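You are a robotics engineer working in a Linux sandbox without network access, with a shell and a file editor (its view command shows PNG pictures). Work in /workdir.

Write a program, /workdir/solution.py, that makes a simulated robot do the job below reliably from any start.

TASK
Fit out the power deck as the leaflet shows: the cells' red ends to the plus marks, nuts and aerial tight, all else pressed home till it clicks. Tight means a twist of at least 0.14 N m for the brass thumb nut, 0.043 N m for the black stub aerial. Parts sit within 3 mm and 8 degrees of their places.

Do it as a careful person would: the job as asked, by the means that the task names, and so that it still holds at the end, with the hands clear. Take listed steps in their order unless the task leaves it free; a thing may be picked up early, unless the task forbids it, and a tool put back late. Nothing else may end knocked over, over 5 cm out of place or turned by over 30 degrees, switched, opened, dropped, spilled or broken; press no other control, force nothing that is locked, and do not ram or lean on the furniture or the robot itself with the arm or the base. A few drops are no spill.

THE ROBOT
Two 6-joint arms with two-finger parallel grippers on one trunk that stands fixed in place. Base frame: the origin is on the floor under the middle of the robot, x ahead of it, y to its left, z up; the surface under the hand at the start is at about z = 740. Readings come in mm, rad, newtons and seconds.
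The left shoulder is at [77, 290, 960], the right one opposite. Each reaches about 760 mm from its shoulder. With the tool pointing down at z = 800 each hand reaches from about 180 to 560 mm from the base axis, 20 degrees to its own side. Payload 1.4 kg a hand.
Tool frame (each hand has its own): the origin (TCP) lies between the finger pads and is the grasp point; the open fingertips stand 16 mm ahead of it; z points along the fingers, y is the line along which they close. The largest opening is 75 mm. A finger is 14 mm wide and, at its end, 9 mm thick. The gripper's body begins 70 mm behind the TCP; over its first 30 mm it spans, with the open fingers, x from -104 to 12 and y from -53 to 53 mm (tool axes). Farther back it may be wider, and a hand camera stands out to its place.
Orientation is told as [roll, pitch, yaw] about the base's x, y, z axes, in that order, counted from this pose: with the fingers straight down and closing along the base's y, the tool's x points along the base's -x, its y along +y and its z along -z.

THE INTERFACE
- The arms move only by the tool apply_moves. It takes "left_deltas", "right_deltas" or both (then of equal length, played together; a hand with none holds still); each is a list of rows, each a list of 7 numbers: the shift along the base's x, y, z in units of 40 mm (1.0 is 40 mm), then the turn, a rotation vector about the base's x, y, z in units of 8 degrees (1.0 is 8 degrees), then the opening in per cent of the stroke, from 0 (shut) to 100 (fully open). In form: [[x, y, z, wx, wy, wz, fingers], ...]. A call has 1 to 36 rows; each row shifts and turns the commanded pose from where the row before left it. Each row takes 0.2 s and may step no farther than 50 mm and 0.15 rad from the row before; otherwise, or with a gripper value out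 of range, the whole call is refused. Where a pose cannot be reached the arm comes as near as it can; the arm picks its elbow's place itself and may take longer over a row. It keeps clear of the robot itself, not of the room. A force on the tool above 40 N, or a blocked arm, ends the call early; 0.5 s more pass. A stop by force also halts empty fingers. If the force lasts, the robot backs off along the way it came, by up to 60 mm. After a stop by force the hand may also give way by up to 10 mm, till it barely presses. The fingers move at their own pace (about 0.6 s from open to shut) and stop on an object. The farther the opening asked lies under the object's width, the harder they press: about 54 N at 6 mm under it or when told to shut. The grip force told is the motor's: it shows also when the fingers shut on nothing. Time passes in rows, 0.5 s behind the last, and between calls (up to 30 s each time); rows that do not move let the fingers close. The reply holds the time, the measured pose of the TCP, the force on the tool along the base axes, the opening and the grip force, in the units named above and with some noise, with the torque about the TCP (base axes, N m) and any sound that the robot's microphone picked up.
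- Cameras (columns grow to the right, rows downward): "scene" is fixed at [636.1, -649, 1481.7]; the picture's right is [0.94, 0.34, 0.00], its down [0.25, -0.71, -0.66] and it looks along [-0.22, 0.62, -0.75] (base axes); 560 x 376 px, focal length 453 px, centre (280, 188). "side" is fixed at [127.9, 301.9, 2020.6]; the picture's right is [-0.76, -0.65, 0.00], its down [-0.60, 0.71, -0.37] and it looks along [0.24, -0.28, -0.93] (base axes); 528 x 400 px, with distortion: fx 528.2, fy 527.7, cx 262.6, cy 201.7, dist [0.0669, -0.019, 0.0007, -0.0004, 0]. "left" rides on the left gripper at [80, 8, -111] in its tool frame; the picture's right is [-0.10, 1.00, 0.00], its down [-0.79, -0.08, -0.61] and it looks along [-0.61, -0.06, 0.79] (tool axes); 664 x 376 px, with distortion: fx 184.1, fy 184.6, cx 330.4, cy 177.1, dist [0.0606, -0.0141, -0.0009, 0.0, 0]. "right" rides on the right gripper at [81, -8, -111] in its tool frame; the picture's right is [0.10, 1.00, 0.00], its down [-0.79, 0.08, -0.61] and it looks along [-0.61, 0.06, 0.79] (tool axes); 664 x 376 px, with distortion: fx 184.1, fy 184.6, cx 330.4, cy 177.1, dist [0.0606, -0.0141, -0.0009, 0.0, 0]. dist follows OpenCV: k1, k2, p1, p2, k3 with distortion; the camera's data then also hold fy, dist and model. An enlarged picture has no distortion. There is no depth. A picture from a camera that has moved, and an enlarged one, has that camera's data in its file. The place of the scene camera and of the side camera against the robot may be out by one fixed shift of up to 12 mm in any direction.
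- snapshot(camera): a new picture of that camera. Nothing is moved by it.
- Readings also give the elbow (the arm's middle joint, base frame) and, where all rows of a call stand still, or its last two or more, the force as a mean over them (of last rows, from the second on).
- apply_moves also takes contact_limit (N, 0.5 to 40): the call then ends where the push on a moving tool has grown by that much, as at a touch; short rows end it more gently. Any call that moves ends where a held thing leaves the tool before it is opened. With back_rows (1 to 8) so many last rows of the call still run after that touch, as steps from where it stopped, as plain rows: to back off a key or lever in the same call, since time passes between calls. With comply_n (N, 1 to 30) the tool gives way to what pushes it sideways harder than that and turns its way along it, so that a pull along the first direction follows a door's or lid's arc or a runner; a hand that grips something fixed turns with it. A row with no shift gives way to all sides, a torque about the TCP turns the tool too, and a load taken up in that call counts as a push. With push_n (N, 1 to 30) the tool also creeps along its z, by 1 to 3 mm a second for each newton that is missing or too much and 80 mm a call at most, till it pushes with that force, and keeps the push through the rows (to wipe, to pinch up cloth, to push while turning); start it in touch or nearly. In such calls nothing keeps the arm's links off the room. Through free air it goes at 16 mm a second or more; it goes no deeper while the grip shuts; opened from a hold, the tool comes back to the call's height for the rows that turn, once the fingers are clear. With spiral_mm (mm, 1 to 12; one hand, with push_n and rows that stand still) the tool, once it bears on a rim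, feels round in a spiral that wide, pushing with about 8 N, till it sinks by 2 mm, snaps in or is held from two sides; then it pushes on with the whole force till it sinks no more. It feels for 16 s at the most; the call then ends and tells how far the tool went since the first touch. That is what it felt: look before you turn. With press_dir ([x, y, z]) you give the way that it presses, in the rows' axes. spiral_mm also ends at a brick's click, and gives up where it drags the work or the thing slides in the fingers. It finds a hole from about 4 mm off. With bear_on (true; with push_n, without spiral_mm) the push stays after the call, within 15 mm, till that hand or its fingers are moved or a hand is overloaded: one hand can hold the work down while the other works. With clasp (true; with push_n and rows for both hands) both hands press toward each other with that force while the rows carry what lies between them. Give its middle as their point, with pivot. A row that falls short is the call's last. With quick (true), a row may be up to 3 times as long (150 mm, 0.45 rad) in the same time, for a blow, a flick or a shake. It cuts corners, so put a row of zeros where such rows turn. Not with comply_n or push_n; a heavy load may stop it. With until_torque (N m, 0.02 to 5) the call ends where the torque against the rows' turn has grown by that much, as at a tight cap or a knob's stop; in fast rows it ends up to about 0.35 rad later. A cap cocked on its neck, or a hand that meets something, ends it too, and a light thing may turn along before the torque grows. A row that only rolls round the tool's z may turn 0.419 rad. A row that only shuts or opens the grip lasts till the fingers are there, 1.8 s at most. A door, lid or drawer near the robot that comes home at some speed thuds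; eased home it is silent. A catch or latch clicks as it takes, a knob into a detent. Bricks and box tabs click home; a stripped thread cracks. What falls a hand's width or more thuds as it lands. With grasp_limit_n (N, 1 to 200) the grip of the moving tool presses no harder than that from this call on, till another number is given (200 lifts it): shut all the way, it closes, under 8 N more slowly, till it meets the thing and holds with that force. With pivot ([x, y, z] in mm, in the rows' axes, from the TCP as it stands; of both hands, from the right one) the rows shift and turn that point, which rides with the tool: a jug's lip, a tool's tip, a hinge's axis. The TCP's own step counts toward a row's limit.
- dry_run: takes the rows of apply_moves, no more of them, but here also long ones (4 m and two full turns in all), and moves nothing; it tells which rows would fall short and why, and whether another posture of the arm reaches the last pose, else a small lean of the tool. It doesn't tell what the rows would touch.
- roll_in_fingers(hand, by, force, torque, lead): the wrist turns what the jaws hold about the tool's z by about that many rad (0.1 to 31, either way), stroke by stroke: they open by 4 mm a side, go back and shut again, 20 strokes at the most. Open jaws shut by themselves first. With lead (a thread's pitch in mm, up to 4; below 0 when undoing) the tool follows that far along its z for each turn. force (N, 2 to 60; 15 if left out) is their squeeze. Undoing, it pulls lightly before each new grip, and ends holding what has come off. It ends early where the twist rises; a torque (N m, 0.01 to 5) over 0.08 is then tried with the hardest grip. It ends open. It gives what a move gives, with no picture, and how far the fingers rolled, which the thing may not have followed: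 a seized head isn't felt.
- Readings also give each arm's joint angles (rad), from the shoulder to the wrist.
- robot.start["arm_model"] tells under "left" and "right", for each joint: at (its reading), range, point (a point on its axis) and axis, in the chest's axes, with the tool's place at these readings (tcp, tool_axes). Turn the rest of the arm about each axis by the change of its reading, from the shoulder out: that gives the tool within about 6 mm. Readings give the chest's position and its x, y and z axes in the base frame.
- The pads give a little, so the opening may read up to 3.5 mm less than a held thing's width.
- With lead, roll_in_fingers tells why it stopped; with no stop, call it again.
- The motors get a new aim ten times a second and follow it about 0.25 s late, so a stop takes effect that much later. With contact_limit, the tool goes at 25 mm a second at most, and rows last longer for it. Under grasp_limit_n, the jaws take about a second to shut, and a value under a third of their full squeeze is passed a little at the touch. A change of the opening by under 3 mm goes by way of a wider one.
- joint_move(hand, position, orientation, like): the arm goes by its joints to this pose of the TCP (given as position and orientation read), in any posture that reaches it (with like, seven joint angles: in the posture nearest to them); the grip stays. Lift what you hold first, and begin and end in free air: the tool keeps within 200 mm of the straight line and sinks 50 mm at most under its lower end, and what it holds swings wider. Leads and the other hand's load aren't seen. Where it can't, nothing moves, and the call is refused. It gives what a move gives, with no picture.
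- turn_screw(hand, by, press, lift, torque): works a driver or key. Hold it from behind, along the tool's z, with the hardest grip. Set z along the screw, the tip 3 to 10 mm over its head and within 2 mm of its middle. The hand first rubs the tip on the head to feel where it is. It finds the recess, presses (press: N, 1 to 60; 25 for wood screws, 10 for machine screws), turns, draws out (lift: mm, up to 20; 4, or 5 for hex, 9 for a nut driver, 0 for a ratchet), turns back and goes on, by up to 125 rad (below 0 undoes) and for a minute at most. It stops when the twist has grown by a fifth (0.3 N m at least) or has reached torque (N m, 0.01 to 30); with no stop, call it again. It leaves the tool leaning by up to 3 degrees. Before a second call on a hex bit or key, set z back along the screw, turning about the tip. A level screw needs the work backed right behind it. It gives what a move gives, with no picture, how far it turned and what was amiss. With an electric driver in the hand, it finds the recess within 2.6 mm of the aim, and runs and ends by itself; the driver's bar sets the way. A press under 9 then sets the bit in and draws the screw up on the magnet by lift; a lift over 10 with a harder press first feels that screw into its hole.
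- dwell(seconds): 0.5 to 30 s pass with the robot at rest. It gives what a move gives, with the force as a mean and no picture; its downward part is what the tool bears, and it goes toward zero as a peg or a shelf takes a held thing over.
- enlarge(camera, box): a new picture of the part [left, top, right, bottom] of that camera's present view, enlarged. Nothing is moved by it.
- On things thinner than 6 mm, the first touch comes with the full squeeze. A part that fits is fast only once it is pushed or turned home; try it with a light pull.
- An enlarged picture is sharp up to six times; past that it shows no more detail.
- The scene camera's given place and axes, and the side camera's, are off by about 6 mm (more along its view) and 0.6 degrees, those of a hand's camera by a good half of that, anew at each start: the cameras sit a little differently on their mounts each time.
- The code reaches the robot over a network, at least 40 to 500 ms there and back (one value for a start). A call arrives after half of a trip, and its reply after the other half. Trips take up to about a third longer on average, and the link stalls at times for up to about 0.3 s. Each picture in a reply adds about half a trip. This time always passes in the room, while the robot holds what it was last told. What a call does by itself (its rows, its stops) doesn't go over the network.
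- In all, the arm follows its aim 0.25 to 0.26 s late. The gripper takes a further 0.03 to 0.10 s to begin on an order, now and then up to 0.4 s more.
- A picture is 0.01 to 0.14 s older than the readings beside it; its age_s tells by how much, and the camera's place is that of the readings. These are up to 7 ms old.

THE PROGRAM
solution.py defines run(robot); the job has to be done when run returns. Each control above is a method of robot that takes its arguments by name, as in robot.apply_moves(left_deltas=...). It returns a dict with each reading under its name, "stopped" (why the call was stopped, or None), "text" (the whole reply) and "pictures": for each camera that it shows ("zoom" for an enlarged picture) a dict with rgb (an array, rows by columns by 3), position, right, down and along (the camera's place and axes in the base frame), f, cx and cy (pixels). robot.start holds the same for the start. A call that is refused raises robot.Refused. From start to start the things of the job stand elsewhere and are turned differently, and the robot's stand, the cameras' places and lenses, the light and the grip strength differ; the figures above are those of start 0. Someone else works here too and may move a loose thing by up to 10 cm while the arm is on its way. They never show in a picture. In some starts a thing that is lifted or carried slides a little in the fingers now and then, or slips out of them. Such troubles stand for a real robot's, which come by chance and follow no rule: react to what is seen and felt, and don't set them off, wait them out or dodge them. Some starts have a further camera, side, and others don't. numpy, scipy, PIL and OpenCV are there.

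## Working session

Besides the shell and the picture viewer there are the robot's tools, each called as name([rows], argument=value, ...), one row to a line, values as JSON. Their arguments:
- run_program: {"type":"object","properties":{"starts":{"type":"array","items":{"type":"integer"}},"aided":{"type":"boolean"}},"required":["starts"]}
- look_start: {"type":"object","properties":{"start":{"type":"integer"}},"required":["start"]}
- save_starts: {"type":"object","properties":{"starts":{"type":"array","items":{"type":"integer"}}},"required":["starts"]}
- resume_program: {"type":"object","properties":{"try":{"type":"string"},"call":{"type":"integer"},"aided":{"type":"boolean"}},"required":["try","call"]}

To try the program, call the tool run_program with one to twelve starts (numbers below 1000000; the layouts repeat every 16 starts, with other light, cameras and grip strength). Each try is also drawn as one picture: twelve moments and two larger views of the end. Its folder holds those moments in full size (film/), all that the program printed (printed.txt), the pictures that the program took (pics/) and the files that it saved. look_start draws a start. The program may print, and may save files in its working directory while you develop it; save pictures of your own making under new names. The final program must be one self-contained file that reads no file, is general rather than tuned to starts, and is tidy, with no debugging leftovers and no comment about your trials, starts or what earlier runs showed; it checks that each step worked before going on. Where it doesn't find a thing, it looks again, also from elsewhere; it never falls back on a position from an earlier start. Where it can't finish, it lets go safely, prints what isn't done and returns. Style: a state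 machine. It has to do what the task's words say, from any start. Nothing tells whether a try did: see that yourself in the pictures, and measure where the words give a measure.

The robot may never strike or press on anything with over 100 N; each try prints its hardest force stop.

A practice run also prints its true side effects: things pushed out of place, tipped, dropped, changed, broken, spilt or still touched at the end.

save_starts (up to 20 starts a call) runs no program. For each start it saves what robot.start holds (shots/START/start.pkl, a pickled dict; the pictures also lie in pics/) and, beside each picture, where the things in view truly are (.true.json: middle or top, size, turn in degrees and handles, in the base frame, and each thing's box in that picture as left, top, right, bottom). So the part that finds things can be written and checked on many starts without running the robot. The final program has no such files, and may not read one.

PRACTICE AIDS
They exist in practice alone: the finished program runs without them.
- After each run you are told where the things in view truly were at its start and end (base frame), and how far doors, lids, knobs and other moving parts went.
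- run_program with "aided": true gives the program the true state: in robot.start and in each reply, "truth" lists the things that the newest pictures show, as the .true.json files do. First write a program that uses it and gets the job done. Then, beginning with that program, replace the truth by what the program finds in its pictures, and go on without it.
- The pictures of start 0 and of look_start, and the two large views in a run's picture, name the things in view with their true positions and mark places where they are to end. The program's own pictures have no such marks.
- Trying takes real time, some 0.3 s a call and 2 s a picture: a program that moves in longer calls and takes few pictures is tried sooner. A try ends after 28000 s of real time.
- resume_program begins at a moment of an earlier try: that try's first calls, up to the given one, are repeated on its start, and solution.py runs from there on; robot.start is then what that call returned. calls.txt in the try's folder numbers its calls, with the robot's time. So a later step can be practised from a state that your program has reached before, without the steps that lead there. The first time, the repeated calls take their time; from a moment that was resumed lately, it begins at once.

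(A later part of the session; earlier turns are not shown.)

```bash
cd /workdir && wc -l src/* dev/*.py
```

```text
   125 src/a_geom.py
    74 src/b_kin.py
   148 src/c_shapes.py
   341 src/d_vision.py
   242 src/e_kit.py
   327 src/f_arm.py
   164 src/g_find.py
   136 src/h_bench.py
    82 src/i_move.py
   273 src/j_plan.py
   696 src/k_job.py
    82 dev/ba.py
    19 dev/base.py
    12 dev/bias.py
     8 dev/c.py
    22 dev/cal.py
    36 dev/data.py
    22 dev/det.py
    34 dev/e1.py
    84 dev/e2.py
    14 dev/e3.py
    19 dev/e4.py
    61 dev/e5.py
    36 dev/e6.py
    74 dev/e7.py
    13 dev/e8.py
     4 dev/ed.py
    68 dev/fake.py
    48 dev/fit_fingers.py
    45 dev/fit_parts.py
    41 dev/fit_tips.py
    30 dev/held.py
    25 dev/kin_err.py
    50 dev/kin_fit.py
    19 dev/kin_test.py
    13 dev/lag.py
    19 dev/lag2.py
    18 dev/lag3.py
     7 dev/lay.py
    31 dev/log.py
    20 dev/m_deck.py
    49 dev/m_parts.py
    18 dev/mos.py
    18 dev/ob.py
    32 dev/plan.py
    14 dev/plot.py
    28 dev/prof.py
    17 dev/pv.py
    18 dev/sb.py
    12 dev/sheet.py
    28 dev/st.py
    21 dev/stiff.py
    28 dev/sum.py
     9 dev/sv.py
    10 dev/t.py
    29 dev/t1.py
    76 dev/t2.py
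    57 dev/t3.py
     8 dev/tr.py
    36 dev/v.py
    15 dev/wrap.py
    50 dev/x_run.py
  4155 total
```

```bash
cd /workdir && cat src/a_geom.py src/b_kin.py src/e_kit.py
```

```text
import functools
import itertools
import math

import cv2
import numpy as np
from scipy import ndimage, spatial
from scipy.spatial.transform import Rotation

# ---------------------------------------------------------------------------
# Geometry: poses are 4 x 4 matrices, lengths are in mm, angles in rad
# ---------------------------------------------------------------------------

TABLE_Z = 740.0
DEG = math.pi / 180
DOWN = np.array([0.0, 0.0, -1.0])
TOOL_DOWN = np.diag([-1.0, 1.0, -1.0])


def rot(vector):
    return cv2.Rodrigues(np.asarray(vector, float).reshape(3, 1))[0]


def rotvec(matrix):
    return Rotation.from_matrix(matrix[:3, :3]).as_rotvec()


def rot_x(a):
    return rot([a, 0, 0])


def rot_y(a):
    return rot([0, a, 0])


def rot_z(a):
    return rot([0, 0, a])


def pose(place=(0, 0, 0), turn=None):
    out = np.eye(4)
    out[:3, 3] = place
    if turn is not None:
        out[:3, :3] = turn
    return out


def inv(p):
    return pose(-p[:3, :3].T @ p[:3, 3], p[:3, :3].T)


def apply(p, points):
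    return np.asarray(points, float) @ p[:3, :3].T + p[:3, 3]


def shifted(p, by):
    out = p.copy()
    out[:3, 3] += by
    return out


def twist(x):
    """The pose of a shift x[:3] and a rotation vector x[3:6]."""
    return pose(x[:3], rot(x[3:6]))


def untwist(p):
    return np.r_[p[:3, 3], rotvec(p)]


def difference(a, b):
    """Shift and rotation vector, in base axes, that lead from pose a to pose b."""
    return np.r_[b[:3, 3] - a[:3, 3], rotvec(b[:3, :3] @ a[:3, :3].T)]


def apart(a, b):
    """How far two poses are from each other, a turn counting as at 100 mm from its axis."""
    return norm(difference(a, b) * [1, 1, 1, 100, 100, 100])


def moved(p, by):
    return pose(p[:3, 3] + by[:3], rot(by[3:6]) @ p[:3, :3])


def motion_at(lever):
    """The matrix that carries a small shift and turn over to a point `lever` away."""
    out = np.eye(6)
    out[:3, 3:] = np.cross(np.eye(3), lever).T
    return out


def yaw_of(p):
    return math.atan2(p[1, 0], p[0, 0])


def level(p, z):
    """The upright pose at height z that is nearest to p."""
    return pose([*p[:2, 3], z], rot_z(yaw_of(p)))


def at_height(p, camera, z):
    """The pose slid along a camera's line of sight to height z."""
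    ray = p[:3, 3] - camera[:3, 3]
    return shifted(p, ray * (z - p[2, 3]) / ray[2])


def norm(v):
    return float(np.linalg.norm(v))


def unit(v):
    return np.asarray(v, float) / norm(v)


def eased(rows):
    """Shares of a way, row by row, that start and end gently."""
    return (1 - np.cos(np.arange(1, rows + 1) * math.pi / rows)) / 2


def turned_about(point, turn):
    return pose(point - turn @ point, turn)


def tool_pose(position, orientation):
    return pose(position, Rotation.from_euler('xyz', orientation).as_matrix() @ TOOL_DOWN)


# ---------------------------------------------------------------------------
# Arm kinematics
# ---------------------------------------------------------------------------

JOINTS = [0, 1, 3, 4, 5, 6]
UPRIGHT = np.array([0, 0, 90, 90, 90, 0]) * DEG


class Kinematics:
    """Forward and inverse kinematics of one arm, from the robot's own arm model."""

    def __init__(self, start, side):
        model = start['arm_model'][side]
        chest = pose(start['chest position'])
        at = np.array(model['at'])[JOINTS]
        self.limits = np.array(model['range'])[JOINTS]
        self.points, self.axes = [], []
        link = chest
        for point, axis, turn in zip(np.array(model['point'])[JOINTS], np.array(model['axis'])[JOINTS], UPRIGHT - at):
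            self.points.append(apply(link, point))
            self.axes.append(np.round(link[:3, :3] @ unit(axis)))
            link = link @ turned_about(point, rot(unit(axis) * turn))
        self.points, self.axes = np.array(self.points), np.array(self.axes)
        self.tcp = pose(apply(link, model['tcp']), TOOL_DOWN)
        self.foot = np.r_[self.points[0, :2], 0.0]
        wrist = np.r_[self.points[5, :2], self.points[4, 2]]
        self.wrist_in_tool = apply(inv(self.tcp), wrist)
        self.wrist_drop = self.points[3, 2] - wrist[2]

    def frames(self, q):
        """The tool's pose, and each joint's point and axis, at joint angles q."""
        link, points, axes = np.eye(4), [], []
        for point, axis, turn in zip(self.points, self.axes, q - UPRIGHT):
            points.append(apply(link, point))
            axes.append(link[:3, :3] @ axis)
            link = link @ turned_about(point, rot(axis * turn))
        return link @ self.tcp, np.array(points), np.array(axes)

    def forward(self, q):
        return self.frames(q)[0]

    def inverse(self, tool):
        """Joint angles for a tool pose, or None where the wrist is too far out."""
        wrist = apply(tool, self.wrist_in_tool) - self.foot
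        azimuth = math.atan2(wrist[1], wrist[0])
        turn = rot_z(-azimuth) @ tool[:3, :3] @ TOOL_DOWN
        pitch = math.atan2(turn[0, 2], turn[2, 2])
        lean = -math.asin(np.clip(turn[1, 2], -1, 1))
        roll = math.atan2(turn[1, 0], turn[1, 1])
        shoulder, elbow, knuckle = ((p - self.foot)[[0, 2]] for p in self.points[1:4])
        reach = np.array([norm(wrist[:2]) + self.wrist_drop * math.sin(pitch),
                          wrist[2] + self.wrist_drop * math.cos(pitch)]) - shoulder
        upper, fore = elbow - shoulder, knuckle - elbow
        a, b, c = norm(upper), norm(fore), norm(reach)
        if not abs(a - b) + 20 < c < a + b - 0.5:
            return None
        rise = math.atan2(reach[1], reach[0])
        q2 = math.atan2(upper[1], upper[0]) - rise - math.acos((a * a + c * c - b * b) / (2 * a * c))
        q23 = math.atan2(fore[1], fore[0]) - rise + math.acos((b * b + c * c - a * a) / (2 * b * c))
        return UPRIGHT + [azimuth * self.axes[0, 2], q2, q23 - q2, pitch - q23,
                          lean * self.axes[4, 0], roll * self.axes[5, 2]]

    def margin(self, q):
        """How far the nearest joint is from its end; the elbow must also stay bent."""
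        room = np.minimum(q - self.limits[:, 0], self.limits[:, 1] - q)
        return float(min(room.min(), q[2] - 0.36))

    def length(self, start, end):
        """How many rows at full pace the way by the joints takes."""
        poses = [self.forward(start + (end - start) * share) for share in np.linspace(0, 1, 7)]
        steps = np.array([difference(a, b) for a, b in zip(poses, poses[1:])])
        return 6 * max(np.linalg.norm(steps[:, :3], axis=1).max() / 42, np.linalg.norm(steps[:, 3:], axis=1).max() / 0.13)


# ---------------------------------------------------------------------------
# The kit. Each part's frame has its origin under its middle and lies parallel
# to the deck's once the part is seated. The deck's origin is on its plate,
# with x toward the arming socket and y toward the board's side.
# ---------------------------------------------------------------------------

DECK_Z = TABLE_Z + 9


def deck_solids():
    faint = dict(rounding=0.4, trust=0.45)
    solids = [box(0, 0, 220, 100, -5, 0, CREAM, 0.4), box(0, 0, 256, 110, -9, -5, SLATE, **faint)]
    for s in (1, -1):
        solids += [box(0, s * 52.8, 24, 5.2, -5, 3.2, SLATE, **faint), box(s * 112.8, 0, 5.2, 16, -5, 3.2, SLATE, **faint),
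                   spot(s * 122, 0, 7, -4.3, STEEL, 0.3), patch(-23, s * 17, 9, 9, 0.05, RED),
                   box(-88, s * 39.7, 15.4, 15.4, 0, 23.3, CREAM, **faint), box(-66, s * 17, 56, 10, 0, 4.3, CREAM, **faint),
                   cylinder(-88, s * 39.7, 3.8, 21.3, 29.1, BRASS, 1.2, sides=12, crease=0)]
        for t in (1, -1):
            solids += [box(t * 103.8, s * 52.8, 14.5, 5.2, -5, 3.2, SLATE, **faint),
                       box(t * 112.8, s * 45.8, 5.2, 19.2, -5, 3.2, SLATE, **faint),
                       box(-66 + t * 35.05, s * 17, 3.3, 18, 0, 19.8, CREAM, **faint)]
            solids += [box(-66 + t * 24, s * 17 + u * 10.9, 5.8, 2.9, 0, 16, CREAM, **faint) for u in (1, -1)]
    solids += [cylinder(x, y, 8, 0, 8, CREAM, sides=16, **faint) for x, y in ((-6, 41), (46, 41), (98, 41), (46, 0))]
    for x in (-6, 98):
        solids += [cylinder(x, 0, 10, 0, 8, CREAM, sides=16, **faint), cylinder(x, 0, 4.8, 8, 16.5, STEEL, sides=12, **faint)]
    solids += [cylinder(x, -33, 3.8, -1, 5.7, BRASS, 1.0, sides=12, crease=0) for x in (20, 40)]
    return solids + socket(74, -33, 19.35, 12.35, 0, 7, YELLOW, 2.3, 1.0)


def board_solids():
    solids = [box(0, 0, 119.9, 57.9, 0, 1.7, GREEN), cylinder(52, 18, 7.7, 1.7, 10.5, SLATE, 0.4, sides=16)]
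    solids += [spot(x, -19, 6, 1.7, SLATE) for x in (-52, 52)]
    for x, y, width, depth in ((-44, 14, 15.7, 21.7), (-14, 14, 15.7, 21.7), (26, 14, 27.3, 17.3), (22, -17, 17.3, 15.3)):
        solids += socket(x, y, width, depth, 1.7, 8.75, BLACK, 2.3, 1.15)
    for x, colour in ((-26, RED), (-4, BLUE)):
        solids += socket(x, -16, 7.8, 20.8, 1.7, 8.7, colour, 2.8, 1.5)
    return solids


def nut_solids():
    return [cylinder(0, 0, 22.2, 9.3, 17.7, BRASS, 0.4, sides=32), cylinder(0, 0, 10.8, 0, 9.8, BRASS, 0.4),
            spot(0, 0, 5.8, 17.7, BLACK, 0.7)]


def cell_solids():
    lying = pose([0, 0, 9], rot_y(90 * DEG))
    return [s.placed(lying) for s in (cylinder(0, 0, 18, -32.4, 30.6, TEAL, 0.4, sides=32),
                                      cylinder(0, 0, 18.1, 19.4, 30.5, RED, sides=32, crease=1),
                                      cylinder(0, 0, 6, 29.6, 32.4, STEEL, sides=12, trust=0.3))]


def clamp_solids():
    return [box(0, 0, 16, 94, 0, 10.6, ORANGE, 0.7)]


def charger_solids():
    return [box(0, 0, 22, 12, 0, 7.4, BLACK), box(0, 0, 31.8, 21.9, 7.4, 8.8, GREEN),
            box(9.45, 0, 14.7, 13.9, 8.8, 16.1, STEEL, 0.6), box(-8, 0, 10, 10, 8.8, 15.5, SLATE, 1.5)]


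def driver_solids():
    return [box(0, 0, 10, 16, 0, 7.4, BLACK), box(0, 0, 16, 21.9, 7.4, 8.8, PURPLE),
            box(0, 0, 13.9, 13.9, 8.8, 9.6, STEEL, trust=0.4),
            *[box(i * 3.2, 0, 1.1, 13.9, 9.3, 19.9, STEEL, trust=0.6) for i in range(-2, 3)]]


def relay_solids():
    return [box(0, 0, 12, 10, 0, 7.5, BLACK), box(0, 0, 17.8, 15.8, 7.2, 25, BLACK, 0.9)]


def fuse_solids(colour):
    return [box(0, 0, 5.4, 18.9, 7.5, 19.9, colour, 0.6), *[box(0, y, 0.8, 5, 0, 7.8, STEEL) for y in (-4.75, 4.75)]]


def receiver_solids():
    return [box(0, 0, 35.65, 21.8, 0, 14.95, GREY, 1.6), cylinder(8.9, 0, 5.75, 14, 19.9, BRASS, 0.7, sides=16),
            patch(-7.9, 0, 15.85, 13.85, 15, WHITE)]


def link_solids():
    around, rings = np.arange(8) * math.pi / 4, []
    for a, z in [(0, 20.2), *[(a, 27.1) for a in np.linspace(0, math.pi, 7)], (math.pi, 20.2)]:
        radius = 4.6 + 1.8 * np.cos(around)
        rings.append(np.c_[radius * math.cos(a), 1.8 * np.sin(around), z + radius * math.sin(a)])
    return [box(0, 0, 14.15, 7.1, 0, 7.6, YELLOW), box(0, 0, 19.1, 12, 7.3, 21, YELLOW, 1.0),
            *[Solid(a, b, RED, smooth=True, trust=0.4, crease=0) for a, b in zip(rings, rings[1:])]]


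def aerial_solids():
    return [cylinder(0, 0, 14.4, 0, 8.5, BRASS, 0.3, crease=0.6), cylinder(0, 0, 13.8, 8.5, 22.8, BLACK, crease=0),
            cylinder(0, 0, 13.8, 22.8, 31.3, BLACK, top=5.3, crease=0),
            cylinder(0, 0, 5.6, 30.3, 62.6, BLACK, 0.6, top=4.65, sides=12, crease=0)]


def stand_solids():
    return [box(0, 0, 124, 63.5, 0, 8, GREY), *[patch(x, 0, 2, 15, 8, BLACK) for x in (20, 48)],
            *[box(x, y, 6, 3, 8, 12, GREY, trust=0.4) for x in (-50, -6) for y in (-27.8, -8.1, 8.1, 27.8)]]


def rest_solids():
    return [box(x, 0, 8, 64, 0, 10, WOOD) for x in (-36, 36)]


def finger_solids(gap, sections, rounding=0.0):
    """Both fingers in the tool's frame, from sections (z, front x, back x, inner y, outer y)."""
    solids = []
    for s in (1, -1):
        rings = [[(x, s * (gap / 2 + y), z) for x, y in ((back, inner), (front, inner), (front, outer), (back, outer))]
                 for z, front, back, inner, outer in sections]
        solids += [Solid(a, b, SLATE, rounding, crease=0) for a, b in zip(rings, rings[1:])]
    return solids


def fingertips(gap):
    """The ends of the fingers, exactly as they show."""
    shape = Shape(finger_solids(gap, [(15.1, 6.1, -4.45, 0.8, 2.27), (-4, 6.15, -22.3, 1.0, 5.63)], 0.85), 0.35)
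    shape.trust *= shape.points[:, 2] > -2.5
    return shape


@functools.lru_cache(None)
def hand_in_view(gap):
    """What of the gripper is in its own camera's way."""
    sections = (16, 7, -5.3, 0, 3.1), (-13, 7.2, -31, 0.2, 8), (-48, 8.3, -61.2, 2, 21), (-64, 9, -102, 2, 23)
    return Shape(finger_solids(gap, sections) + [box(-46, 0, 116, 110, -105, -64, SLATE), box(-44, 0, 70, 80, -210, -100, SLATE)], 50)


@functools.lru_cache(None)
def gripper(gap):
    """The room taken by the fingers, the gripper's body, the wrist and the camera on its rod."""
    sections = (16, 7, -7, 0, 9), (-13, 7.5, -31, 0.2, 9.5), (-48, 10, -63, 2, 23), (-62, 12, -104, 2, 26)
    camera = box(0, 0, 28, 46, -28, 1, SLATE).placed(pose([80, 0, -111], rot_y(-37.5 * DEG)))
    return Shape(finger_solids(gap, sections) + [box(-46, 0, 122, 114, -105, -62, SLATE), box(-44, 0, 76, 86, -210, -100, SLATE),
                                                 box(35, 0, 100, 34, -150, -124, SLATE), camera], 50)


class Kind:
    """A kind of thing: its shape, how it lies about, where the fingers can pinch it and how it goes in.

    `fold` is how often a turn about z brings it back to itself (0: always). A pinch is the axis along which the
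    fingers close, and the middle and size of the box that they close on. Above `floor` a seated part is free to grip.
    It meets its guides `entry` mm above its seat and is surely in them below `caught`. It is pressed home at `button`.
    """

    def __init__(self, name, solids, fold, pinches=(), floor=0.0, entry=7.0, caught=None, button=None, thread=None,
                 lying=None, raised=0.0):
        self.name, self.shape, self.fold, self.thread = name, Shape(solids, 0.8), fold, thread
        self.floor, self.entry, self.caught = floor, entry, caught or entry - 2.7
        self.pinches = [(axis, np.array(middle, float), np.array(size, float)) for axis, middle, size in pinches]
        low, high = self.shape.corners.min(0), self.shape.corners.max(0)
        self.middle, self.radius, self.top = (low + high) / 2, norm(high - low) / 2, high[2]
        self.button = button or (0, 0, self.top)
        self.bounds = box(*self.middle[:2], *(high - low)[:2], low[2], high[2], GREY)
        self.symmetries = [pose(turn=rot_z(k * 2 * math.pi / (fold or 24))) for k in range(fold or 24)]
        self.usual = self.posture(np.eye(3) if lying is None else lying, raised)
        self.at_rest = self.posture(np.eye(3)) if raised else self.usual

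    @property
    def clicks(self):
        return self is not BOARD and not self.thread

    def lowest(self, where):
        return min(apply(where, solid.rings)[..., 2].min() - solid.rounding for solid in self.shape.solids)

    def posture(self, turn, raised=0.0):
        rest = pose(-turn @ self.middle, turn)
        rest[2, 3] += raised - self.lowest(rest)
        fold = self.fold if abs(turn[2, 2]) > 0.99 else 1
        count = math.ceil(max(24, 1.25 * self.radius) / fold) if fold else 1
        return Posture(self.shape, rest, np.arange(count) * 2 * math.pi / count / (fold or 1))

    def postures(self):
        """The ways in which the part can come to rest on the table, the proper one first."""
        points = [solid.rings.reshape(-1, 3) for solid in self.shape.solids]
        centre = np.average([p.mean(0) for p in points], axis=0, weights=[spatial.ConvexHull(p).volume for p in points])
        faces = spatial.ConvexHull(self.shape.corners - centre).equations
        faces = faces[np.argsort(-faces[:, 3])]
        stable = ((faces[:, :3] * -faces[:, 3:]) @ faces[:, :3].T + faces[:, 3] < 1e-3).all(1) & (faces[:, 3] > 2.2 * faces[0, 3])
        found = [self.at_rest]
        for up in -faces[stable & (self is not CELL), :3]:
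            up = up if self.fold else np.array([norm(up[:2]), 0, up[2]])
            if all(other.rest[2, :3] @ turn[:3, :3] @ up < math.cos(12 * DEG) for other in found for turn in self.symmetries):
                found.append(self.posture(rot_y(-math.acos(np.clip(up[2], -1, 1))) @ rot_z(-math.atan2(up[1], up[0]))))
        return found


class Thread:
    """How a part is screwed down: the width that the fingers close on, their squeeze in newtons as the threads meet
    and for the last turn, and the twist in N m that is asked for."""

    def __init__(self, width, starting_grip, final_grip, tight):
        self.width, self.starting_grip, self.final_grip, self.tight = width, starting_grip, final_grip, tight


class Seat:
    """Where a part belongs: on the deck itself, or on the part in another seat. `beside` is a free spot as high."""

    def __init__(self, kind, place, on=None, beside=(0, 0, 0)):
        self.kind, self.pose, self.on, self.beside = kind, pose(place), on, beside


X, Y = 0, 1
DECK = Kind('deck', deck_solids(), 1)
STAND = Kind('stand', stand_solids(), 1)
STAND_BASE = Shape(stand_solids()[:1])
REST = Kind('board rest', rest_solids(), 2)
BOARD = Kind('board', board_solids(), 1, [(Y, (22, -1, 5.2), (17, 47.3, 7)), (X, (-29, 14, 5.2), (45.7, 21, 7))], 1.7, 8.5, 2.5,
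             button=(-4, -16, 8.7), raised=10)
NUT = Kind('thumb nut', nut_solids(), 0, [(Y, (0, 0, 13.5), (5, 22.2, 8.4))], 10.3, 6.8, 5.5, thread=Thread(22.2, 12, 200, 0.14))
CELL = Kind('cell', cell_solids(), 1, [(Y, (0, 0, 9), (16, 18, 9))], 2, 15.5)
CLAMP = Kind('clamp', clamp_solids(), 2, [(X, (0, 0, 5.3), (16, 16, 10))], 0.5, 5.8)
CHARGER = Kind('charger', charger_solids(), 1, [(Y, (7, 0, 12.4), (10, 13.9, 7)), (X, (1.9, 0, 12.2), (29.8, 9, 6.4))], 8.8)
DRIVER = Kind('driver', driver_solids(), 2, [(axis, (0, 0, 14.6), (13.9, 13.9, 10.5)) for axis in (X, Y)], 8.8)
RELAY = Kind('relay', relay_solids(), 2, [(axis, (0, 0, 16), (17.8, 15.8, 17)) for axis in (X, Y)], 8)
FUSES = RED_FUSE, BLUE_FUSE = [
    Kind(name, fuse_solids(colour), 2, [(Y, (0, 0, 13.7), (5.4, 18.9, 12.4))], 4, lying=rot_y(90 * DEG))
    for name, colour in (('red fuse', RED), ('blue fuse', BLUE))]
RECEIVER = Kind('receiver', receiver_solids(), 1, [(Y, (0, 0, 8.5), (16, 21.8, 11)), (X, (0, 0, 8.5), (35.7, 16, 11))], 3, 5.7,
                button=(-9, 0, 15))
LINK = Kind('arming link', link_solids(), 2, [(axis, (0, 0, 14), (19.1, 12, 12)) for axis in (Y, X)], 7.5)
AERIAL = Kind('aerial', aerial_solids(), 0, [(Y, (0, 0, 15), (4, 13.8, 14))], 8.5, 5, 3.8, thread=Thread(13.8, 8, 38, 0.043))

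# The leaflet, step by step
BOARD_SEAT, RECEIVER_SEAT = Seat(BOARD, (46, 19, 8)), Seat(RECEIVER, (30, -33, 0))
LEAFLET = [[BOARD_SEAT],
           [Seat(NUT, (-6, 0, 9.7), beside=(12.5, 0, 0)), Seat(NUT, (98, 0, 9.7), beside=(-12.5, 0, 0))],
           [Seat(CELL, (-66, 17, 4.3)), Seat(CELL, (-66, -17, 4.3))],
           [Seat(CLAMP, (-88, 0, 23.3))],
           [Seat(CHARGER, (26, 14, 1.7), BOARD_SEAT), *[Seat(DRIVER, (x, 14, 1.7), BOARD_SEAT) for x in (-44, -14)]],
           [Seat(BLUE_FUSE, (-4, -16, 1.7), BOARD_SEAT), Seat(RED_FUSE, (-26, -16, 1.7), BOARD_SEAT),
            Seat(RELAY, (22, -17, 1.7), BOARD_SEAT)],
           [RECEIVER_SEAT],
           [Seat(LINK, (74, -33, 0)), Seat(AERIAL, (9, 0, 15.1), RECEIVER_SEAT, beside=(-17, 0, 0))]]
SEATS = [seat for step in LEAFLET for seat in step]
KINDS = list(dict.fromkeys(seat.kind for seat in SEATS))

# Upright faces of the jig that a fuse's blades can be pushed against: x points out of each
WALLS = [pose(place, rot_z(facing * DEG)) for z in (-3, -1.2) for s in (1, -1) for place, facing in (
    *[((x, s * 55.4, z), s * 90) for x in (-106, 0, 106)], *[((s * 115.4, y, z), 90 - s * 90) for y in (-45.8, 45.8)])]
```

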